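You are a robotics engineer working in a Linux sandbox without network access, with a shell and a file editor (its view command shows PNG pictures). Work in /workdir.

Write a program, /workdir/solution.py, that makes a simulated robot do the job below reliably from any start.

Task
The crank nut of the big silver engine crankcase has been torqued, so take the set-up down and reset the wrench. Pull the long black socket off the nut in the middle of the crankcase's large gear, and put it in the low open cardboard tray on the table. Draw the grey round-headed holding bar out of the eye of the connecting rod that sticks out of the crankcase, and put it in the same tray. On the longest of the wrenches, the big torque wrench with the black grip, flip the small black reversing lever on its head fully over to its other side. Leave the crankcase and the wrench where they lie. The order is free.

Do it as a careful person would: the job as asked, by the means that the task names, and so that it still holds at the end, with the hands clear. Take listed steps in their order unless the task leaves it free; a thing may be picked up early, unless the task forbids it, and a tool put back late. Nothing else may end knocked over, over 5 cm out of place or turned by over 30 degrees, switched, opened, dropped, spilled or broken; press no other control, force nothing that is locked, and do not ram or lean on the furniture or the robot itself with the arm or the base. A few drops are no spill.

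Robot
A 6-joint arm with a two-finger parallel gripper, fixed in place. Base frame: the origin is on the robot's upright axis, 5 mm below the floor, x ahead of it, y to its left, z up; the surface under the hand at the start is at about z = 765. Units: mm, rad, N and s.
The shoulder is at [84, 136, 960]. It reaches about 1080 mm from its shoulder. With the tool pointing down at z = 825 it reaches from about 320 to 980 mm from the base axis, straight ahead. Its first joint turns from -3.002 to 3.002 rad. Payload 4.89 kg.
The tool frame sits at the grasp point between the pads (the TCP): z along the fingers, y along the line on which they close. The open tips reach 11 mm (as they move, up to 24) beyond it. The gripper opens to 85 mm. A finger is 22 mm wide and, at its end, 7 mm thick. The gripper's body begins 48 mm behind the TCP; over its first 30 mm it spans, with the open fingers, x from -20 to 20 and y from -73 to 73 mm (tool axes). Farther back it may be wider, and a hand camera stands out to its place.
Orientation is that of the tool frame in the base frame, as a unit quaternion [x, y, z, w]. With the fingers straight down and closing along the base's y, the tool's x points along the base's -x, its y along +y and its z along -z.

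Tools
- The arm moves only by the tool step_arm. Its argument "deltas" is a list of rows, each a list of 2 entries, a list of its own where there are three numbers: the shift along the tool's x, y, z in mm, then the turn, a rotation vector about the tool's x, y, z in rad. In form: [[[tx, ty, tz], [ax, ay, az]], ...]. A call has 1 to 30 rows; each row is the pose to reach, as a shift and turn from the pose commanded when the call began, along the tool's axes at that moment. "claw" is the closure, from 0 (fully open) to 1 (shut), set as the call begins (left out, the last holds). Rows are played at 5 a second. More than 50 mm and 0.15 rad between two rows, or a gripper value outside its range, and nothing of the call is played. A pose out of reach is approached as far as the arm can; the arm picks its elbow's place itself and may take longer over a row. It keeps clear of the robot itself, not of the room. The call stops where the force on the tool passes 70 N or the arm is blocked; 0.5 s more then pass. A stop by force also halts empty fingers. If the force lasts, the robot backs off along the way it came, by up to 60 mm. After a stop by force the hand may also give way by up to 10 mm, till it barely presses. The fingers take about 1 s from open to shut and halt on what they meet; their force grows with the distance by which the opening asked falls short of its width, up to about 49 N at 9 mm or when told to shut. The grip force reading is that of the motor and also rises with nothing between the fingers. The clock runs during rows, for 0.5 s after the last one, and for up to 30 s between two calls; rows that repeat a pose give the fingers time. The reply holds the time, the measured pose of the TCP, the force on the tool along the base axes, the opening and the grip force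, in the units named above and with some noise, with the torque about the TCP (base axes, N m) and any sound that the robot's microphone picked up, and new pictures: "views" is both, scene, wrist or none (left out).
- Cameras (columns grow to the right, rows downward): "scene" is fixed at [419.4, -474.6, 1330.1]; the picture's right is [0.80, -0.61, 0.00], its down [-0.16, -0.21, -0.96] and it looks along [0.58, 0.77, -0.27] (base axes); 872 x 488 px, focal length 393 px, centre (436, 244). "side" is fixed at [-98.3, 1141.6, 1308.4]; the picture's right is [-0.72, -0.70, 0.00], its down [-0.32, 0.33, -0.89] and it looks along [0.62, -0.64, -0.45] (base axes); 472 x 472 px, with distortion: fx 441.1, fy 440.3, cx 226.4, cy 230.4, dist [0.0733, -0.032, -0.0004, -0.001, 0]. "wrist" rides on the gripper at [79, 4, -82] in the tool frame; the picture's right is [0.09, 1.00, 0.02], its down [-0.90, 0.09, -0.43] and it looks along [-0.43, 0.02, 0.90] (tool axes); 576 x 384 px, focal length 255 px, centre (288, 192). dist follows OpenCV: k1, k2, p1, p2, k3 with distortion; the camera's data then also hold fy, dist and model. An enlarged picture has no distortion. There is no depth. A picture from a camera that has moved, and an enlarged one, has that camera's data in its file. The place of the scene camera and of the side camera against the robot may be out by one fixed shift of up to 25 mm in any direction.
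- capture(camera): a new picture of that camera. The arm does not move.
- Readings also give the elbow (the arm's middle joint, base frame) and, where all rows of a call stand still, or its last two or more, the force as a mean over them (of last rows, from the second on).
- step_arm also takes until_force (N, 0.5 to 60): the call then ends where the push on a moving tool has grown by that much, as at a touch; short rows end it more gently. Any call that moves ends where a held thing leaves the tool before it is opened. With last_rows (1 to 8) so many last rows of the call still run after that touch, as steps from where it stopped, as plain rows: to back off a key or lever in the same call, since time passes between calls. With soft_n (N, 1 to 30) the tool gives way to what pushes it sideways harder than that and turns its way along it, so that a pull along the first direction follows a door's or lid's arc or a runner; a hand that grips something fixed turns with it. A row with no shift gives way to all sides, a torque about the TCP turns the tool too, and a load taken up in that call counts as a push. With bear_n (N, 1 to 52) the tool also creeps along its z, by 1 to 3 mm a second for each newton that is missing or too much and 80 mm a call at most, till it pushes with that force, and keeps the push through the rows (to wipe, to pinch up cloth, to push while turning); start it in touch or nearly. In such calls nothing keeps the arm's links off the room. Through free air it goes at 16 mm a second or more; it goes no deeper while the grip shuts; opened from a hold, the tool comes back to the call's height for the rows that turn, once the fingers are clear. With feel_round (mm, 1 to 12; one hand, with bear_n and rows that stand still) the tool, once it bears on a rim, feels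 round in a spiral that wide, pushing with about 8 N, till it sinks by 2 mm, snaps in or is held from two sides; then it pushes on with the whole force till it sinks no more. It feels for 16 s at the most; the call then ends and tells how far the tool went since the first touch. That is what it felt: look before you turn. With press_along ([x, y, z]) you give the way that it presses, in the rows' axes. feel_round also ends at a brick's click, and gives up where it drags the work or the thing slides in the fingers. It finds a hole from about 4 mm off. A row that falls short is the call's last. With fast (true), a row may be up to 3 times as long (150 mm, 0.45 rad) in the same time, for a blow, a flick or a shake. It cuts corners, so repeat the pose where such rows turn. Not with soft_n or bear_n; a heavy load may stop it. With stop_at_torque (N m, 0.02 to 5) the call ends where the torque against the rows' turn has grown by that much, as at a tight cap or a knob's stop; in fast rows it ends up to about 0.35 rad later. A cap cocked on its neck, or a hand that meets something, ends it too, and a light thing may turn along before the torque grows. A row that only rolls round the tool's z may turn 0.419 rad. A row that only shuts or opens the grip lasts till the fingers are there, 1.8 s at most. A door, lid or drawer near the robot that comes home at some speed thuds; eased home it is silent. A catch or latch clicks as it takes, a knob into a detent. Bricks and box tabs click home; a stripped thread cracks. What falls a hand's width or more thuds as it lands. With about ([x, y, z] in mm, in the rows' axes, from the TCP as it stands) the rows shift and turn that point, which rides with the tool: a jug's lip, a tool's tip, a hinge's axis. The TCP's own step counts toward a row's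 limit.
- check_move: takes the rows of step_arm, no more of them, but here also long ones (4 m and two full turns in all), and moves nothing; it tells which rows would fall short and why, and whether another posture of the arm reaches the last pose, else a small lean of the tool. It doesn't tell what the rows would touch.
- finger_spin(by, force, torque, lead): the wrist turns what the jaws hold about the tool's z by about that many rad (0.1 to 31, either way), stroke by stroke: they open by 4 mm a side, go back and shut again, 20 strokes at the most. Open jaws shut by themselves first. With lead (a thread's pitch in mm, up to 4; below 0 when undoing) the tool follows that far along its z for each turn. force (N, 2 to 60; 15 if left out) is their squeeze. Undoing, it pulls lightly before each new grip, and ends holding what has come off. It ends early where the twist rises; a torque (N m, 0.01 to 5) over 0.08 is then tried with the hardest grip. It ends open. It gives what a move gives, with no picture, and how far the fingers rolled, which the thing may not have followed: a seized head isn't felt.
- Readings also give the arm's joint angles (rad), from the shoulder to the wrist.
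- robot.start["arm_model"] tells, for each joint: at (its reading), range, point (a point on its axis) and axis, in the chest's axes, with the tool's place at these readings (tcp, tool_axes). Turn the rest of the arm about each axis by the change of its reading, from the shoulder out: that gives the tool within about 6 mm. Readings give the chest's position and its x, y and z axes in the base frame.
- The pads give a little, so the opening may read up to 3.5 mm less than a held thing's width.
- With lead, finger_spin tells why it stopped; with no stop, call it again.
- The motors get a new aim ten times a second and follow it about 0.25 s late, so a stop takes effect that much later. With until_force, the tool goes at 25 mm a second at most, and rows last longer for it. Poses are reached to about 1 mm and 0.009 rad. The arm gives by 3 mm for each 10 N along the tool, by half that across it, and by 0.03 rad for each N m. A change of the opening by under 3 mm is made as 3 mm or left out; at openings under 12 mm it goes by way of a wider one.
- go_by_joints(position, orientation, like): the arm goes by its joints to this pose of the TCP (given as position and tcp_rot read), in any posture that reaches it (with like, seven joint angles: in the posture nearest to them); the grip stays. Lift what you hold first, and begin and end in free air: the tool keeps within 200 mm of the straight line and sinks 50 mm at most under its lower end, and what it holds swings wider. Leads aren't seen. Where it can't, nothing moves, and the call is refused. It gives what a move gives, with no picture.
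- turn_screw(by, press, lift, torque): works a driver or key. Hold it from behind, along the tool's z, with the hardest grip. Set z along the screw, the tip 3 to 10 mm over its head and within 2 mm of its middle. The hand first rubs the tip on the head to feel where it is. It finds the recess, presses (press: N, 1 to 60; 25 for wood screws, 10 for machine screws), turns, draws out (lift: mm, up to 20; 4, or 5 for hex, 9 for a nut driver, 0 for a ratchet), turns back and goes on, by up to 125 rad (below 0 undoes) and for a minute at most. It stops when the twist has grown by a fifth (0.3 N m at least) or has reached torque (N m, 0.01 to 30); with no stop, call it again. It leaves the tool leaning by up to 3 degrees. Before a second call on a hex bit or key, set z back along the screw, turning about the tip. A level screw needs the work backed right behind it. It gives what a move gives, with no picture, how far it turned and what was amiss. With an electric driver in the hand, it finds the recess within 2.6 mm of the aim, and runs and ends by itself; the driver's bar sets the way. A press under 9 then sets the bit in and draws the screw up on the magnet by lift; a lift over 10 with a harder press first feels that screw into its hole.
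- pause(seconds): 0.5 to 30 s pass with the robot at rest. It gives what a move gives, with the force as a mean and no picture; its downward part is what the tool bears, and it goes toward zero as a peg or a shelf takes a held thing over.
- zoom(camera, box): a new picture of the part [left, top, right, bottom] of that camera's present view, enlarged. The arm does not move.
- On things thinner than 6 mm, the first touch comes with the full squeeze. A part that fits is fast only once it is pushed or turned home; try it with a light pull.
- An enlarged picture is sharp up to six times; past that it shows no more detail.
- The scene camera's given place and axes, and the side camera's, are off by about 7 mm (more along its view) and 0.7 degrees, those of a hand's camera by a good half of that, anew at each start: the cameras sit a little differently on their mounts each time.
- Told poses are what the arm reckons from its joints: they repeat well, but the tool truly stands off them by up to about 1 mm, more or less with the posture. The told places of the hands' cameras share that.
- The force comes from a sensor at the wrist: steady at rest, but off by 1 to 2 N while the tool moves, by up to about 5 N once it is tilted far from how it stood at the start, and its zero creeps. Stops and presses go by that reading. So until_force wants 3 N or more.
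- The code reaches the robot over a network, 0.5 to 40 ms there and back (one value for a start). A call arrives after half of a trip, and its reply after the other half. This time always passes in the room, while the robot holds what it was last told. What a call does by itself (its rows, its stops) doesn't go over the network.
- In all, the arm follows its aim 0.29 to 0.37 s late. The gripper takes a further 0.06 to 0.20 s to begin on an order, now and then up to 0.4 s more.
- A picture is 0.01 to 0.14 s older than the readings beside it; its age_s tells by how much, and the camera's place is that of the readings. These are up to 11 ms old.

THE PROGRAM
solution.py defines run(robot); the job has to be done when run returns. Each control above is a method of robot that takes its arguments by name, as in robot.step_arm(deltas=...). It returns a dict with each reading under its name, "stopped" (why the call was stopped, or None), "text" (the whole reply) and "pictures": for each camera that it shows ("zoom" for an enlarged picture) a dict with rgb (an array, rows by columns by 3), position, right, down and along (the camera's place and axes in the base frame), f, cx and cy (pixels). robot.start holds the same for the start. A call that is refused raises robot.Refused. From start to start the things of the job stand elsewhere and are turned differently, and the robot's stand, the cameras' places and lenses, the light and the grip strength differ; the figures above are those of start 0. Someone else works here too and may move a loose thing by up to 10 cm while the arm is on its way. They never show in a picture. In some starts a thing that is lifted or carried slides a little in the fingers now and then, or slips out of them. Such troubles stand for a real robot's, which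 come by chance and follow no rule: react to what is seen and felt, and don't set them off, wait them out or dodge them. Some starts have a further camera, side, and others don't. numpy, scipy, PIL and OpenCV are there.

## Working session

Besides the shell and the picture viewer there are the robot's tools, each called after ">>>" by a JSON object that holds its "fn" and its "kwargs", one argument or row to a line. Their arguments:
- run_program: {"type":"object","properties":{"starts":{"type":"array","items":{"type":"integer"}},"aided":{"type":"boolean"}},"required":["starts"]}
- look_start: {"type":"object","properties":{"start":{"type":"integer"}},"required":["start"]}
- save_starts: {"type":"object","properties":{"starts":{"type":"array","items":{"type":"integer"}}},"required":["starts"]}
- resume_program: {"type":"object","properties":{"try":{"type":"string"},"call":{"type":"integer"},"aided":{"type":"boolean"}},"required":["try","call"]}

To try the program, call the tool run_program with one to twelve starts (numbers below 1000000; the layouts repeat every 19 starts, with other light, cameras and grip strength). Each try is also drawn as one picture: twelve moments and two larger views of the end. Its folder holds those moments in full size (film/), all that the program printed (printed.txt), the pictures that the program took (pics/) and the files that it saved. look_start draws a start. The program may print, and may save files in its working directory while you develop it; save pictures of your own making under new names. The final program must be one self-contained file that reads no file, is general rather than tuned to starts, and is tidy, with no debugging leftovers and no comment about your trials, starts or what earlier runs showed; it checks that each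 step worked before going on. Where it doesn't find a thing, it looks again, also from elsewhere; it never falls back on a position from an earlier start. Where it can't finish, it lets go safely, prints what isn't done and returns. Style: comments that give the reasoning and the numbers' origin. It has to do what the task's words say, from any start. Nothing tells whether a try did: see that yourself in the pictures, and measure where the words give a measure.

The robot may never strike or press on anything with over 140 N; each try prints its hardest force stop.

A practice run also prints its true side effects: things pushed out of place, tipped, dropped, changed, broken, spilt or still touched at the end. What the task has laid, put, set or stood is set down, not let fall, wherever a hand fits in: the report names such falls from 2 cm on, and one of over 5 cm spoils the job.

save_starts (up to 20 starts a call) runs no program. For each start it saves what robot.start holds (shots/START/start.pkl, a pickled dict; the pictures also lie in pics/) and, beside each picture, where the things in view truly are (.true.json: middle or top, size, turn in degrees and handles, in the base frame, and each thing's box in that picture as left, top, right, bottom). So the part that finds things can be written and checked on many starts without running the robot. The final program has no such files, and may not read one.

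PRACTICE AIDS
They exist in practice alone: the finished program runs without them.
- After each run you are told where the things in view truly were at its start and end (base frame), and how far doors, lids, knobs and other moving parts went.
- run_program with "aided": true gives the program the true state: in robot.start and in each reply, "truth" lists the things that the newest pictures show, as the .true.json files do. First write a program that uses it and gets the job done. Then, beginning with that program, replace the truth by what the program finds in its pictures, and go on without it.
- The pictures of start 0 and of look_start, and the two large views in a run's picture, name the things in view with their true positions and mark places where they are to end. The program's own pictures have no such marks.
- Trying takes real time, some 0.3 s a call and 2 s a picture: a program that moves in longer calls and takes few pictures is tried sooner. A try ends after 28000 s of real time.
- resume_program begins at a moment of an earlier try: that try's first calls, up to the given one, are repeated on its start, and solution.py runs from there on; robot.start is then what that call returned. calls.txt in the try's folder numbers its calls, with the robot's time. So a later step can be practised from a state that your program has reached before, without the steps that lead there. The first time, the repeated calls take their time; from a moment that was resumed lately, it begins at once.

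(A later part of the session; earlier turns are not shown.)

```bash
cd /workdir && cat src/c_arm.py src/d_bench.py src/z_dev.py
```

```text
# ----------------------------------------------------------------------------------- the arm

FULL_OPENING = 85
EMPTY = 8        # jaws that close further hold neither part: the bar's tip is 14 thick


def fingertip(opening):
    """How far the tips reach beyond the TCP: they swing on an arc, from 11 mm open to 24 mm shut."""
    return 24 - 13 * (opening / FULL_OPENING) ** 2


class Kinematics:
    """The arm's own model, to tell what is in reach and to swing round the base in an arc."""

    def __init__(self, start):
        model = start["arm_model"]
        chest, axes = np.array(start["chest position"]), np.array(start["chest axes"]).T
        self.used = [i for i, axis in enumerate(model["axis"]) if np.any(axis)]
        self.at = np.array(model["at"])[self.used]
        self.limits = np.array(model["range"])[self.used]
        self.points = chest + np.array(model["point"])[self.used] @ axes.T
        self.axes = unit(np.array(model["axis"])[self.used] @ axes.T)
        self.tcp = chest + axes @ model["tcp"]
        self.tool = turn(turn_of(axes @ np.array(model["tool_axes"]).T))
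        self.base = self.points[0] * [1, 1, 0]

    def bearing(self, point):
        return np.arctan2(point[1] - self.base[1], point[0] - self.base[0])

    def forward(self, joints):
        """The TCP, the tool's axes, and a point on and the direction of each joint's axis."""
        rotation, shift, points, axes = np.eye(3), np.zeros(3), [], []
        for point, axis, step in zip(self.points, self.axes, turn(self.axes * (joints - self.at)[:, None])):
            points.append(rotation @ point + shift)
            axes.append(rotation @ axis)
            rotation, shift = rotation @ step, shift + rotation @ (point - step @ point)
        return rotation @ self.tcp + shift, rotation @ self.tool, np.array(points), np.array(axes)

    def solve(self, tcp, tool):
        """Joint angles for a pose, well off a stretched elbow or wrist; None if there are none."""
        joints = self.at.copy()
        joints[0] += self.bearing(tcp) - self.bearing(self.tcp)
        rest = self.forward(joints)[1].T @ tool
        joints[5] += np.arctan2(rest[1, 0] - rest[0, 1], rest[0, 0] + rest[1, 1])
        for _ in range(40):
            at, axes_now, points, axes = self.forward(joints)
            miss = np.r_[(tcp - at) / 300, turn_of(tool @ axes_now.T)]   # 300 mm weigh as one radian
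            if np.abs(miss).max() < 1e-4:
                joints[5] = wrap(joints[5])
                free = np.all((joints > self.limits[:, 0] + 0.03) & (joints < self.limits[:, 1] - 0.03))
                return joints if free and joints[2] > 0.25 and 0.3 < joints[4] < 2.84 else None
            slopes = np.vstack([np.cross(axes, at - points).T / 300, axes.T])
            step = np.linalg.solve(slopes.T @ slopes + 1e-3 * np.eye(6), slopes.T @ miss)
            joints += step * min(1.0, 0.4 / np.abs(step).max())
        return None


class Arm:
    """Moves to poses of the base frame, grips, and takes pictures."""

    def __init__(self, robot):
        self.robot = robot
        self.model = Kinematics(robot.start)
        self.note(robot.start)
        self.holding = False
        self.mount = np.zeros(6)
        self.lens = Picture(robot.start["pictures"]["wrist"], self.tcp, self.tool, self.opening, self.mount)
        self.lens = self.lens.in_frame(self.tcp, self.tool)

    def note(self, reading):
        self.reading = reading
        self.tcp = np.array(reading["position"])
        self.tool = Rotation.from_quat(reading["tcp_rot"]).as_matrix()
        self.opening = reading["gripper_width"]

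    def outward(self, point):
        return heading(self.model.bearing(point))

    def reaches(self, tcp, tool):
        return self.model.solve(tcp, tool) is not None

    def rows(self, poses):
        return [[((tcp - self.tcp) @ self.tool).tolist(), turn_of(self.tool.T @ tool).tolist()] for tcp, tool in poses]

    def play(self, poses, **options):
        """Go through the poses. True if a touch that was asked for ended the move."""
        for first in range(0, len(poses), 30):
            rows = self.rows(poses[first:first + 30])
            self.note(self.robot.step_arm(deltas=rows, **options))
            stopped = self.reading["stopped"]
            if self.holding and self.opening < EMPTY:
                raise Setback("the part has slipped out of the fingers")
            if stopped and "asked" in stopped:
                return True
            if stopped:
                raise Setback(f"the arm was stopped: {stopped}")
            if distance(self.tcp, poses[first + len(rows) - 1][0]) > 10:
                raise Setback("the arm fell short of a pose")
        return False

    def line(self, tcp, tool=None, step=30, **options):
        """Go straight to a pose, so many mm a row."""
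        swing = np.zeros(3) if tool is None else turn_of(self.tool.T @ tool)
        rows = int(max(distance(tcp, self.tcp) / step, distance(swing, 0) / 0.1)) + 1
        shares = np.minimum(1, np.arange(1, rows + 2) / rows)
        return self.play([(self.tcp + (tcp - self.tcp) * s, self.tool @ turn(swing * s)) for s in shares],
                         **options)

    def route(self, tcp, tool):
        """A way to a pose with all joints turning evenly, which never winds the wrist into its stop."""
        goal = self.model.solve(tcp, tool)
        if goal is None:
            raise Setback("a pose is out of reach")
        now = np.array(self.reading["joint angles"])[self.model.used]
        shares = np.linspace(0, 1, 41)
        way = [self.model.forward(now + (goal - now) * s) for s in shares]
        # Rows of 38 mm or 0.11 rad leave a margin to the limits of 50 mm and 0.15 rad.
        rows = np.cumsum([0] + [max(distance(a[0], b[0]) / 38, distance(turn_of(a[1].T @ b[1]), 0) / 0.11)
                                for a, b in zip(way, way[1:])])
        poses = []
        for s in np.interp(np.linspace(0, rows[-1], int(rows[-1]) + 2)[1:], rows, shares):
            at, axes = self.model.forward(now + (goal - now) * s)[:2]
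            poses.append((at + (self.tcp - way[0][0]) * (1 - s), axes))
        return poses + [(tcp, tool)] * 2

    def is_free(self, route):
        """Far to the sides, the mast behind the arm can be in its way."""
        samples = [route[i] for i in np.linspace(0, len(route) - 1, 30, dtype=int)]
        text = self.robot.check_move(deltas=self.rows(samples))["text"]  #DBG
        if "fall short" in text and "joint 6" not in text: dbg('NOT FREE', route[-1][0], text[text.find('('):][:120])  #DBG
        return "robot's body" not in text  #DBG
        return "robot's body" not in self.robot.check_move(deltas=self.rows(samples))["text"]

    def grip(self, opening):
        """Drive the jaws to this opening; five rows give them the second they need."""
        self.play([(self.tcp, self.tool)] * 5, claw=1 - opening / FULL_OPENING)

    def release(self, opening):
        self.holding = False
        self.grip(opening)

    def settle(self):
        """Stand still until the jaws tell whether they still hold something."""
        self.note(self.robot.pause(seconds=1.5))
        self.holding = self.holding and self.opening >= EMPTY

    def aim(self, target, range_, along, *downs, lift=0.0, aside=0.0):
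        """Bring the camera to look at a point, with one of the directions downs pointing down the picture.

        The point then lies by the angles lift and aside off the picture's middle. Where the view is out
        of reach, the camera looks more and more from the robot's side or from above. False if neither helps.
        """
        for lean, way, down in product(np.arange(0, 0.8, 0.08), (self.outward(target), -UP), downs):
            sight = frame(unit(along) + way * lean, np.cross(down, along))
            tool = sight @ turn([-lift, aside, 0]) @ self.lens.axes.T
            tcp = target - sight[:, 2] * range_ - tool @ self.lens.eye
            if self.reaches(tcp, tool) and self.is_free(route := self.route(tcp, tool)):
                dbg('aim lean', lean, way, down)  #DBG
                self.play(route)
                return True
        return False

    def picture(self, target=None, radius=None):
        """The whole view, or an enlarged one of so many mm round a point."""
        if target is None:
            data = self.robot.capture(camera="wrist")["pictures"]["wrist"]
        else:
            size = np.array(self.lens.hidden.shape[::-1])
            point = (target - self.tcp) @ self.tool
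            depth = (point - self.lens.eye) @ self.lens.axes[:, 2]
            half = size / 2 * np.clip(2 * radius * self.lens.f / depth / size[1], 1 / 6, 1)
            middle = np.clip(self.lens.pixels(point), half, size - half)
            box = [int(edge) for edge in np.r_[middle - half, middle + half]]
            data = self.robot.zoom(camera="wrist", box=box)["pictures"]["zoom"]
        return Picture(data, self.tcp, self.tool, self.opening, self.mount)


# ----------------------------------------------------------------------------------- finding

CLEAR = 340         # TCP height over the table at which a hanging bar clears the tallest bottles (225)
SWING = -1.25, 2.0  # the bearings between which the raised arm is clear of the robot's mast


def sightings(part, picture, surface, keep=2, least=0.35):
    """Where a loose part rests on these points of a surface, the likeliest first.

    In close pictures the parts score over 0.4, and the tray's walls and the other part under 0.3.
    """
    surface, found = surface[picture.shows(surface)], []
    for rest in RESTS[part] if len(surface) else []:
        sketch = rest.sketch(picture.eye - surface.mean(axis=0))
        for pose in sketch.scan(picture, surface + UP * rest.height, rest.yaws, 3, keep, apart=25):
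            pose = sketch.fit([picture], pose, (3, 3, 0, 0 if rest is STANDING else 0.1), 2)[1]
            found.append(Sighting(*rest.refine(picture, pose), rest))
    found.sort(key=lambda sighting: -sighting.score)
    dbg('spot', part, [(round(s.score, 2), RESTS[part].index(s.rest), s.pose) for s in found[:3]])  #DBG
    return [sighting for sighting in found if sighting.score > least]


class Bench:
    """Finds the things on the table and keeps what is known of them."""

    def __init__(self, arm):
        self.arm = arm
        self.table = 765.0                  # the stated height, until the crankcase is measured
        self.origin = self.axes = None      # the crankcase's frame
        self.seated = {}                    # the socket's top and the bar's head, if seen in their seats
        self.tray = self.tray_picture = None
        self.head = self.head_picture = self.lever = None
        self.first_views = []               # overviews from before anything was taken

    def overhead(self, point, tool):
        """The place at carrying height over a point, or as near to it as the arm reaches."""
        tcp = np.r_[point[:2], max(point[2], self.table + CLEAR)]
        for _ in range(20):
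            if self.arm.reaches(tcp + self.arm.outward(tcp) * 10, tool):
                break
            tcp -= self.arm.outward(tcp) * 15
        return tcp

    def rise(self):
        """Back the hand out along its fingers and up, to where it can swing freely."""
        arm = self.arm
        back = arm.tcp - arm.tool[:, 2] * 60
        if back[2] < self.table + CLEAR and arm.reaches(back, arm.tool):
            arm.line(back)
        if arm.tcp[2] < self.table + CLEAR - 15:
            arm.line(self.overhead(arm.tcp, arm.tool))

    def go_over(self, tcp, tool, **options):
        """Go to a pose by way of the carrying height. True if a touch ended the way down."""
        self.rise()
        self.arm.play(self.arm.route(self.overhead(tcp, tool), tool))
        return self.arm.line(tcp, tool, **options)

    def look_down(self, point):
        """Look straight down. The more the hand is rolled round, the nearer its wrist stays to the robot."""
        self.rise()
        bearing = self.arm.model.bearing(point)
        return self.arm.aim(point, 390, -UP, *[heading(bearing + roll) for roll in (1.6, 2.0, 2.4, 2.8)])

    def overviews(self):
        """Pictures of the table, further and further to both sides, and then of its near edge."""
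        arm = self.arm
        first = np.clip(arm.model.bearing(arm.tcp if self.origin is None else self.origin), *SWING)
        for reach, range_, lean, swings in ((790, 740, 0.58, (0, 0.4, -0.4, -0.8, 0.8, 1.2, -1.2)),
                                            (540, 620, 0.1, (-0.8, 0, 0.8))):
            for bearing in dict.fromkeys(np.clip(np.add(first, swings), *SWING)):
                out = heading(bearing)
                self.rise()
                TAG[0] = 'overview'  #DBG
                if arm.aim(arm.model.base + out * reach + UP * self.table, range_, out * lean - UP, out):
                    yield arm.picture()

    def search(self, name, pattern, height, step, yaws, least, confirm):
        """Go through the overviews until confirm accepts a likely pose."""
        places = lattice(self.arm.model.base + UP * (self.table + height), 1080, step)
        for picture in self.overviews():
            if self.tray is None:
                self.first_views.append(picture)
            fits = [pattern.fit([picture], pose, (6, 6, 0, 0.06), 2.5)
                    for pose in pattern.scan(picture, places, yaws, 5, keep=4)]
            dbg(name, 'swing', sorted(fits, key=lambda fit: -fit[0])[:2])  #DBG
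            for score, pose in sorted(fits, key=lambda fit: -fit[0]):
                if score > least and confirm(picture, pose):
                    return
        raise Setback(f"the {name} is nowhere to be seen")

    def find_crankcase(self):
        """Look at the crankcase where it was, or else search for it."""
        if self.origin is None or not self.measure_crankcase(np.r_[self.origin, np.arctan2(*self.axes[1::-1, 0])]):
            # The sketch rates the whole set-up over 0.6, and other things under 0.55; it rates a bare crankcase lower.
            self.search("crankcase", CRANKCASE, CASE_HEIGHT, 12, np.arange(36) * TAU / 36,
                        0.55 if self.origin is None else 0.45, lambda _, pose: self.measure_crankcase(pose))

    def sight_holes(self, picture):
        """{index: pixel} of the bolt holes, which may together be off by 20 mm and 4 degrees."""
        view = picture.in_frame(self.origin, self.axes)
        shifts = np.vstack([lattice(UP * z, 22, 1.5) for z in range(-20, 21, 8)])
        poses = ALL_BOLT_HOLES.scan(view, shifts, np.arange(-4, 5) * 0.018, 1.2, keep=3, apart=4)
        _, pose = best_of(ALL_BOLT_HOLES.fit([view], rough, (0.7, 0.7, 4, 0.007), 1) for rough in poses)
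        pixels = {}
        for i, hole in enumerate(placed(BOLT_HOLES, pose)[0] if poses else []):
            score, at = BOLT_HOLE.fit([view], np.r_[hole, 0], (0.7, 0.7, 0, 0), 0.7)
            if score > 0.55:
                pixels[i] = view.pixels(at[:3])
        return pixels

    def measure_crankcase(self, pose):
        """Measure the crankcase from four sides, and the socket and the bar on it."""
        arm = self.arm
        known = self.origin, self.axes, arm.mount
        self.origin, self.axes = pose[:3], turn(UP * pose[3]) @ CASE_SLOPE
        views = []
        # Rolling and tilting the camera between views separates its own error from the part's
        # place. The last view faces the flat side of the bar's head. Directions: crankcase frame.
        for along, down in (((0, 0, -1), (1, 0.5, 0)), ((0, -0.25, -1), (0.5, -1, 0)),
                            ((-0.1, 0.4, -1), (-0.5, 1, 0)), ((-0.1, 0.9, -1), (1, 0.5, 0))):
            middle = self.origin + self.axes @ (-15, -10, 0)
            TAG[0] = 'case'  #DBG
            if not arm.aim(middle, 320, self.axes @ along, self.axes @ down):
                continue
            picture = arm.picture(middle, 120)
            views.append((picture, self.sight_holes(picture)))
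            dbg('holes', sorted(views[-1][1]))  #DBG
            if len(views[0][1]) < 5:
                break
            misfit = self.adjust(views)
            dbg('adjust', misfit, self.origin, arm.mount * [1, 1, 1, 1e3, 1e3, 1e3], turn_of(self.axes) * 1e3)  #DBG
        if sum(len(holes) >= 4 for _, holes in views) < 3 or misfit > 0.8:
            self.origin, self.axes, arm.mount = known
            return False
        self.table = self.origin[2] - CASE_HEIGHT
        self.see_seats([picture.in_frame(self.origin, self.axes) for picture, _ in views])
        return True

    def adjust(self, views):
        """Fit the crankcase's frame and the camera's mount to the sightings; gives the misfit in pixels."""
        def misses(x):
            axes = self.axes @ turn(x[3:6])
            holes = self.origin + x[:3] + BOLT_HOLES @ axes.T
            # Each term is in units of its usual error: the mount's 3 mm and 5 mrad, the slope's
            # 10 mrad and a sighting's 0.3 pixels.
            terms = [x[6:9] / 3, x[9:] / 0.005, (axes[2] - CASE_SLOPE[2]) / 0.01]
            for picture, pixels in views:
                picture.correct(x[6:])
                terms += [(picture.pixels(holes[i]) - pixel) / 0.3 for i, pixel in pixels.items()]
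            return np.concatenate(terms)

        x = least_squares(misses, np.zeros(12), x_scale="jac", loss="soft_l1", f_scale=2).x
        misfit = 0.3 * np.median(np.abs(misses(x)[9:]))
        self.origin, self.axes, self.arm.mount = self.origin + x[:3], self.axes @ turn(x[3:6]), x[6:]
        return misfit

    def see_seats(self, views):
        """Note the socket's top and the bar's head, as far as they show in their seats."""
        self.seated = {}
        score, top = SOCKET_TOP.fit(views, np.r_[SOCKET_SEAT, 0], (3, 3, 6, 0), 0.7)
        dbg('socket top', score, top)  #DBG
        if score > 0.4:
            self.seated[SOCKET] = top[:3]
        side = frame(BAR_FACING, BAR_AXIS)
        score, hole = BAR_HOLE.fit([views[-1].in_frame(BAR_SEAT, side)], np.zeros(4), (4, 4, 0, 0), 0.7)
        dbg('bar hole', score, hole)  #DBG
        if score > 0.5:
            self.seated[BAR] = BAR_SEAT + side @ hole[:3]

    def check_crankcase(self):
        """From where the hand is, make sure that the crankcase still lies as it was measured."""
        TAG[0] = 'check_case'  #DBG
        view = self.arm.picture(self.origin, 130).in_frame(self.origin, self.axes)
        score, shift = ALL_BOLT_HOLES.fit([view], np.zeros(4), (0.5, 0.5, 0, 0), 0.8)
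        dbg('check case', score, shift)  #DBG
        # The socket and the fingers hide up to half of the holes.
        if score < 0.25 or distance(shift[:2], 0) > 3:
            raise Setback("the crankcase has been moved")

    def find_tray(self):
        """Look at the tray where it was, since it may have been moved, or else search for it."""
        def confirm(overview, rough):
            score, pose = self.fit_tray(overview, rough, 30)
            return score > 0.3 and self.measure_tray(pose, 45, 0.38)

        if self.tray is None or not self.measure_tray(self.tray, 120, 0.3):
            self.search("tray", TRAY, 0, 15, np.arange(15) * np.pi / 15, 0.42, confirm)

    def fit_tray(self, picture, near, radius):
        """(score, pose) of the tray near a place. From close by it scores over 0.45, other things under 0.3."""
        places = lattice(np.r_[near[:2], self.table], radius, 5)
        fits = []
        for rough in TRAY_EDGES_ROUGH.scan(picture, places, np.arange(45) * np.pi / 45, 2.5, keep=5, apart=12):
            edges, pose = TRAY_EDGES.fit([picture], np.r_[rough, 1], (3, 3, 0, 0.03, 0.02), 1)
            hollow = TRAY_HOLLOW.match(picture, pose, 2.5)[0]
            if abs(pose[4] - 1) < 0.09 and min(edges, hollow) > 0:
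                fits.append((np.sqrt(edges * hollow), pose))
        dbg(TAG[0], *best_of(fits))  #DBG
        return best_of(fits)

    def measure_tray(self, pose, radius, least):
        """Look from above, and once more if the tray turns out to be well off the picture's middle."""
        arm = self.arm
        self.rise()
        for _ in range(3):
            middle, out = np.r_[pose[:2], self.table], arm.outward(pose)
            # High up in the picture the tray is clear of the fingers, and to one side also of what they hold.
            TAG[0] = 'tray'  #DBG
            if not arm.aim(middle + UP * TRAY_RIM, 460, out * 0.3 - UP, out, lift=0.27, aside=0.35 * arm.holding):
                return False
            picture = arm.picture(middle, 190)
            score, pose = self.fit_tray(picture, middle, radius)
            if score < 0.2:
                return False
            if distance(pose[:3], middle) < 40:
                if score > least:
                    self.tray, self.tray_picture = pose, picture
                return score > least
        return False

    def tray_room(self, points):
        """How far inside the tray's walls these points lie."""
        local = (points - self.tray[:3]) @ turn(UP * self.tray[3])
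        return (TRAY_HALF * self.tray[4] - np.abs(local[..., :2])).min(axis=-1)

    def in_tray(self, part, laid_at):
        """The part, if the last picture of the tray shows it in there.

        Where the hand has laid it, a poorer likeness will do: shade or the tray's torn flap may hide some of it.
        """
        floor = lattice(self.tray[:3] + UP * TRAY_FLOOR, 140, 5)
        floor = floor[self.tray_room(floor) > 8]
        found = sightings(part, self.tray_picture, floor)
        if not found and laid_at is not None:
            found = sightings(part, self.tray_picture, floor[distance(floor, laid_at) < 25], least=0.2)
        return found[0] if found else None

    def is_new(self, sighting, picture):
        """What lay there from the beginning is a look-alike, such as a wrench's grip."""
        score, pose, rest = sighting
        patch = placed(grid(np.arange(rest.span[0] - 10, rest.span[1] + 11, 6), np.linspace(-26, 26, 9)), pose)
        if not any(view.shows(patch).all() for view in self.first_views) and score < 0.5:
            return False
        shades = picture.read(patch, TINT, 2.5)
        look = Sketch(TINT, (patch[np.isfinite(shades)], shades[np.isfinite(shades)]))
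        shifts = flat(lattice(np.zeros(3), 8, 2))
        dbg('new?', pose, [look.match(view, shifts, 2.5).max() for view in self.first_views])  #DBG
        # A place that has not changed matches its old picture by over 0.5.
        return all(look.match(view, shifts, 2.5).max() < 0.44 for view in self.first_views)

    def find_fallen(self, part):
        """Look over the table for a part that has slipped out; None if it shows nowhere."""
        def new(picture, *where):
            return [sighting for sighting in sightings(part, picture, *where) if self.is_new(sighting, picture)]

        table = lattice(self.arm.model.base + UP * self.table, 1000, 6)
        for view in self.first_views:
            view.correct(self.arm.mount)
        for overview in self.overviews():
            for rough in new(overview, table, 5, 0.25):
                place = np.r_[rough.pose[:2], self.table]
                near = distance(table, place) < 40
                if near.any() and self.look_down(place):
                    TAG[0] = 'fallen'  #DBG
                    # Both views count, since in either the crankcase may hide some of the part.
                    found = new(self.arm.picture(place, 120), table[near], 2, max(0.2, 0.72 - rough.score))
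                    if found:
                        return found[0]
                table = table[~near]
        return None

    def find_head(self):
        """Look at the wrench's head where it was, or else search for the wrench; sets the lever's angle."""
        if self.head is None or not self.measure_head(self.head):
            self.search("big torque wrench", WRENCH, WRENCH_HEIGHT, 10, np.arange(90) * TAU / 90, 0.6,
                        lambda _, pose: self.measure_head(np.r_[placed([WRENCH_TO_LEVER], pose)[0, 0], pose[3]]))

    def measure_head(self, pose):
        """From straight above the polished face is bright, and its height does not shift its place."""
        TAG[0] = 'head'  #DBG
        middle = pose[:3] + heading(pose[3]) * 12
        if not self.look_down(middle):
            return False
        picture = self.arm.picture(middle, 70)
        poses = HEAD_ROUGH.scan(picture, lattice(pose[:3], 60, 1.5), pose[3] + np.arange(-4, 5) * 0.08,
                                1.2, keep=3, apart=5)
        score, head = best_of(HEAD.fit([picture], rough, (0.8, 0.8, 0, 0.04), 0.5) for rough in poses)
        dbg('head', score, head)  #DBG
        if score < 0.45:
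            return False
        angles = head[3] + np.pi + np.radians(np.arange(-35, 36))
        score, lever = best_of(LEVER.fit([picture], rough, (0.3, 0.3, 0, 0.03), 0.4)
                               for rough in LEVER.scan(picture, head[None, :3], angles, 0.5))
        if score < 0.4:
            return False
        self.head, self.lever, self.head_picture = head, wrap(lever[3] - head[3] - np.pi), picture
        dbg('lever', score, np.degrees(self.lever))  #DBG
        return True




# ---- development only
import pickle, traceback, time
np.set_printoptions(precision=2, suppress=True, linewidth=250, legacy='1.25')
KEEP, TAG, LOG = [], [''], []
def dbg(*a): LOG.append(' '.join(f'{x:.2f}' if isinstance(x, (float, np.floating)) else str(x) for x in a))
class Spy:
    def __init__(s, robot): s.r = robot; s.start = robot.start; s.Refused = robot.Refused; s.seen = {}; s.truth(robot.start)
    def truth(s, r):
        for t in r.get('truth') or []:
            if t['name'] in ('card tray', 'large torque wrench', 'engine crankcase', 'deep socket', 'crank holding bar'):
                p = t.get('centre') or t.get('top')
                if t['name'] not in s.seen or distance(p, s.seen[t['name']]) > 4: dbg('   TRUE', t['name'], p, t.get('yaw'), t.get('tilt')); s.seen[t['name']] = p
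        for p in (r.get('pictures') or {}).values(): p['truth'] = r.get('truth')
    def __getattr__(s, name):
        def call(**k):
            HOOK(s, name, k)
            r = getattr(s.r, name)(**k); s.__dict__['n'] = s.__dict__.get('n', 0) + 1; s.truth(r)
            if 'position' in r and name not in ('zoom', 'capture'):
                extra = [l for l in r['text'].split('\n') if l.split(':')[0] not in ('clock', 'position', 'tcp_rot', 'wrist_force', 'wrist_torque', 'gripper_width', 'grasp_force', 'joint angles', 'elbow', 'chest position', 'chest axes', 'mean force') and 'joints allow' not in l]
                dbg(f"  #{s.n} t={r['clock']} n={len(k.get('deltas', []))}", {a: b for a, b in k.items() if a != 'deltas'}, r['position'], 'F', r['wrist_force'], 'w', r['gripper_width'], 'g', r['grasp_force'], extra or '')
            return r
        return call
def HOOK(spy, name, k): pass
_run = run
_print = print
def print(*a): dbg('PRINT', *a); _print(*a)
def run(robot):
    t = time.process_time()
    try: _run(Spy(robot))
    except Exception: dbg(traceback.format_exc()); _print('CRASH', traceback.format_exc()[-300:])
    dbg('cpu', time.process_time() - t)
    open('log.txt', 'w').write('\n'.join(LOG) + '\n'); pickle.dump(KEEP, open('keep.pkl', 'wb'))
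```

```bash
cd /workdir && ls runs/024_start2006 runs/024_start2006/film runs/024_start2006/pics | head -90; cat runs/024_start2006/log.txt | tail -70
```

```text
runs/024_start2006:
calls.txt
film
film.png
keep.pkl
log.txt
pics
printed.txt
solution.py

runs/024_start2006/film:
00_0s.png
01_14s.png
02_32s.png
03_48s.png
04_66s.png
05_78s.png
06_98s.png
07_111s.png
08_134s.png
09_152s.png
10_180s.png
11_190s.png

runs/024_start2006/pics:
000_scene.json
000_scene.png
000_side.json
000_side.png
000_wrist.json
000_wrist.png
003_wrist.json
003_wrist.png
007_zoom.json
007_zoom.png
010_zoom.json
010_zoom.png
016_zoom.json
016_zoom.png
020_zoom.json
020_zoom.png
024_wrist.json
024_wrist.png
028_zoom.json
028_zoom.png
032_zoom.json
032_zoom.png
043_zoom.json
043_zoom.png
055_zoom.json
055_zoom.png
059_zoom.json
059_zoom.png
071_zoom.json
071_zoom.png
089_zoom.json
089_zoom.png
094_wrist.json
094_wrist.png
098_zoom.json
098_zoom.png
103_zoom.json
103_zoom.png
119_zoom.json
119_zoom.png
H 60.47 60
  #38 t=72.2 n=5 {'claw': 0.43529411764705883} [675.6, 741.3, 824.4] F [0.0, 0.1, 0.1] w 48.10 g 0.00 
  #39 t=73.4 n=3 {} [671.8, 720.6, 881.2] F [0.1, 0.2, -0.4] w 48.10 g 0.10 
  #40 t=75.9 n=9 {} [641.9, 686.8, 1099.8] F [0.0, 0.6, -0.5] w 48.10 g 0.00 
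aim lean 0.16 [0.63 0.78 0.  ] [0.63 0.78 0.  ]
  #42 t=78.3 n=9 {} [572.3, 640.3, 1170.9] F [-0.5, 0.5, 0.1] w 48.10 g 0.00 
tray 0.60 [635.64 715.44 759.93   0.01   1.  ]
spot socket [(0.66, 0, array([678.97, 747.6 , 802.93,   0.02])), (0.63, 0, array([679.26, 748.42, 802.93,  -0.  ])), (0.34, 1, array([694.37, 762.71, 780.43,   0.78]))]
  #44 t=84.0 n=19 {} [823.2, 99.9, 1097.5] F [0.0, 0.5, -0.2] w 48.10 g 0.00 
  #45 t=85.5 n=4 {} [822.0, 99.7, 1036.9] F [0.0, 0.1, 0.1] w 48.10 g 0.10 
check case 0.66 [ 1.46 -0.96  0.    0.  ]
  #47 t=87.3 n=5 {'claw': 0.5176470588235293} [822.0, 99.7, 1036.9] F [-0.2, 0.1, -0.2] w 40.80 g 0.20 
  #48 t=92.2 n=21 {'until_force': 8} [822.2, 99.5, 941.9] F [0.5, 0.4, 0.2] w 40.80 g 0.10 
  #49 t=94.4 n=5 {'claw': 1.0} [821.7, 98.9, 941.9] F [-0.5, -1.8, 0.0] w 20.80 g 80.00 
  #50 t=97.7 n=13 {'until_force': 55} [794.0, 118.1, 991.4] F [0.5, 1.0, -2.0] w 20.80 g 79.50 
  #51 t=99.1 n=4 {} [756.3, 140.9, 1058.3] F [0.1, 0.6, -2.2] w 20.80 g 79.70 
  #52 t=100.3 n=3 {} [756.5, 140.9, 1100.0] F [0.2, 0.6, -1.9] w 20.80 g 79.40 
aim lean 0.16 [0.63 0.78 0.  ] [0.63 0.78 0.  ]
  #54 t=104.6 n=18 {} [547.1, 659.8, 1175.9] F [0.9, 0.0, -2.4] w 20.80 g 79.70 
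tray 0.60 [633.85 715.14 759.93   0.01   0.99]
spot socket [(0.63, 0, array([676.29, 746.07, 802.93,  -0.02])), (0.34, 1, array([693.2 , 763.36, 780.43,   0.82])), (0.21, 1, array([550.11, 647.82, 780.43,   1.63]))]
spot at -0.00 42.00 27.03
  #56 t=108.4 n=8 {} [582.6, 687.9, 1099.8] F [-0.2, 0.1, -2.1] w 20.80 g 80.20 
  #57 t=110.6 n=8 {} [592.6, 699.7, 918.9] F [0.1, 0.2, -1.5] w 20.80 g 79.30 
  #58 t=114.8 n=30 {'until_force': 3.5} [592.2, 699.6, 862.6] F [0.1, 0.0, -1.7] w 20.80 g 79.90 ["stopped in row 18: the force on the tool changed by as much as was asked; the commanded pose now lies on the row's line, as far along as the tool got"]
H 98.67 85
  #59 t=115.8 n=2 {} [592.5, 699.4, 870.6] F [0.5, 0.2, -2.1] w 20.80 g 79.60 
  #60 t=117.3 n=4 {'until_force': 5} [591.8, 714.8, 870.7] F [0.2, 0.4, -1.9] w 20.80 g 79.90 
  #61 t=119.1 n=6 {'until_force': 5} [592.1, 713.8, 862.6] F [-0.1, -0.5, -0.5] w 20.80 g 79.40 
  #62 t=120.7 n=5 {'claw': 0.7764705882352941} [592.1, 713.7, 862.5] F [0.1, -0.4, 0.1] w 20.80 g 24.80 
  #63 t=125.6 n=25 {'until_force': 16} [593.2, 674.6, 802.4] F [-0.1, 0.5, 0.6] w 20.80 g 24.20 ["stopped in row 22: the force on the tool changed by as much as was asked; the commanded pose now lies on the row's line, as far along as the tool got"]
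H 38.47
  #64 t=127.6 n=5 {'claw': 0.5294117647058824} [592.8, 673.7, 801.8] F [0.4, 0.7, -0.2] w 40.30 g 0.10 
  #65 t=129.0 n=4 {} [592.5, 659.3, 860.6] F [0.2, 0.9, -0.3] w 40.30 g 0.10 
  #66 t=131.5 n=9 {} [592.3, 659.1, 1099.2] F [0.5, 0.8, -0.3] w 40.30 g 0.00 
aim lean 0.16 [0.63 0.78 0.  ] [0.63 0.78 0.  ]
  #68 t=134.0 n=9 {} [571.8, 639.9, 1171.5] F [-0.5, 0.4, 0.1] w 40.30 g 0.00 
tray 0.60 [635.74 715.77 759.93   0.01   0.99]
spot socket [(0.66, 0, array([678.41, 746.66, 802.93,   0.03])), (0.35, 1, array([694.76, 762.6 , 780.43,   0.79])), (0.14, 1, array([566.87, 701.1 , 780.43,   1.57]))]
spot holding bar [(0.3, 1, array([684.88, 745.13, 774.43,   4.15])), (0.29, 1, array([592.92, 712.4 , 774.43,   1.59])), (0.24, 0, array([592.96, 710.35, 779.43,   1.57]))]
spot holding bar [(0.29, 1, array([592.92, 712.4 , 774.43,   1.59])), (0.27, 1, array([592.95, 712.33, 774.43,   1.59])), (0.24, 0, array([592.96, 710.35, 779.43,   1.57]))]
  #70 t=138.7 n=5 {'claw': 0.0} [571.9, 639.9, 1171.4] F [-0.6, 0.3, 0.1] w 85.30 g 0.00 
aim lean 0.00 [0.98 0.22 0.  ] [0.98 0.22 0.  ]
  #72 t=143.0 n=18 {} [549.9, 111.2, 1325.8] F [0.0, 0.8, -0.1] w 85.30 g 0.10 
big torque wrench swing [(0.6812666018947305, array([743.97, 224.46, 773.93,   1.02])), (0.44699460244064293, array([915.64, 459.94, 773.93,   0.03]))]
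aim lean 0.00 [0.89 0.45 0.  ] [-0.78  0.62  0.  ]
  #75 t=151.9 n=23 {} [825.1, 427.3, 1068.5] F [-0.3, 0.7, 0.6] w 85.30 g 0.00 
head 0.80 [838.76 399.7  783.93   1.03]
lever 0.70 -24.57
  #77 t=153.5 n=3 {} [812.2, 420.0, 1100.1] F [-0.8, 0.2, 0.3] w 85.30 g 0.10 
  #78 t=158.1 n=20 {} [783.5, 370.3, 1100.3] F [0.5, 0.8, -0.2] w 85.30 g 0.10 
  #79 t=160.6 n=9 {} [835.5, 398.9, 894.2] F [0.3, 0.8, 0.0] w 85.30 g 0.00 
near 0.82 [ 0.12 -0.09 -1.42  0.  ]
  #81 t=163.3 n=5 {'claw': 0.8117647058823529} [835.5, 398.9, 894.3] F [0.6, 0.5, 0.2] w 16.40 g 0.00 
  #82 t=164.7 n=4 {} [835.8, 397.7, 825.0] F [0.2, 0.6, 0.1] w 16.40 g 0.00 
  #83 t=168.3 n=19 {'until_force': 4} [836.5, 397.7, 807.9] F [0.5, 0.9, 0.9] w 16.40 g 0.00 ["stopped in row 15: the force on the tool changed by as much as was asked; the commanded pose now lies on the row's line, as far along as the tool got"]
H 1.85
  #84 t=169.3 n=2 {} [836.6, 397.5, 808.5] F [0.4, 0.5, -0.2] w 16.40 g 0.00 
  #85 t=171.6 n=5 {'claw': 0.9529411764705882} [836.6, 397.6, 808.5] F [1.1, 1.1, 0.0] w 6.80 g 70.00 
  #86 t=178.0 n=29 {'stop_at_torque': 1.2} [838.6, 397.0, 808.6] F [0.1, 2.0, 0.1] w 7.30 g 69.20 ['heard: click']
  #87 t=180.1 n=5 {'claw': 0.8117647058823529} [839.1, 396.8, 808.7] F [0.4, 0.6, -0.3] w 16.40 g 0.00 
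  #88 t=181.5 n=4 {} [839.3, 396.8, 869.0] F [0.1, 0.5, 0.0] w 16.40 g 0.10 
  #89 t=184.2 n=10 {} [773.0, 362.3, 1099.9] F [0.2, 0.5, -0.1] w 16.40 g 0.00 
  #90 t=186.8 n=5 {'claw': 0.0} [773.0, 362.3, 1099.7] F [0.3, 0.5, 0.0] w 84.80 g 0.00 
aim lean 0.00 [0.89 0.46 0.  ] [-0.79  0.61  0.  ]
  #92 t=189.9 n=12 {} [815.1, 431.9, 1068.8] F [-0.6, 0.5, 0.6] w 84.80 g 0.00 
head 0.80 [839.58 399.65 783.93   1.03]
lever 0.72 26.47
PRINT Done: socket and bar are in the tray, the lever is over.
cpu 17.15
```

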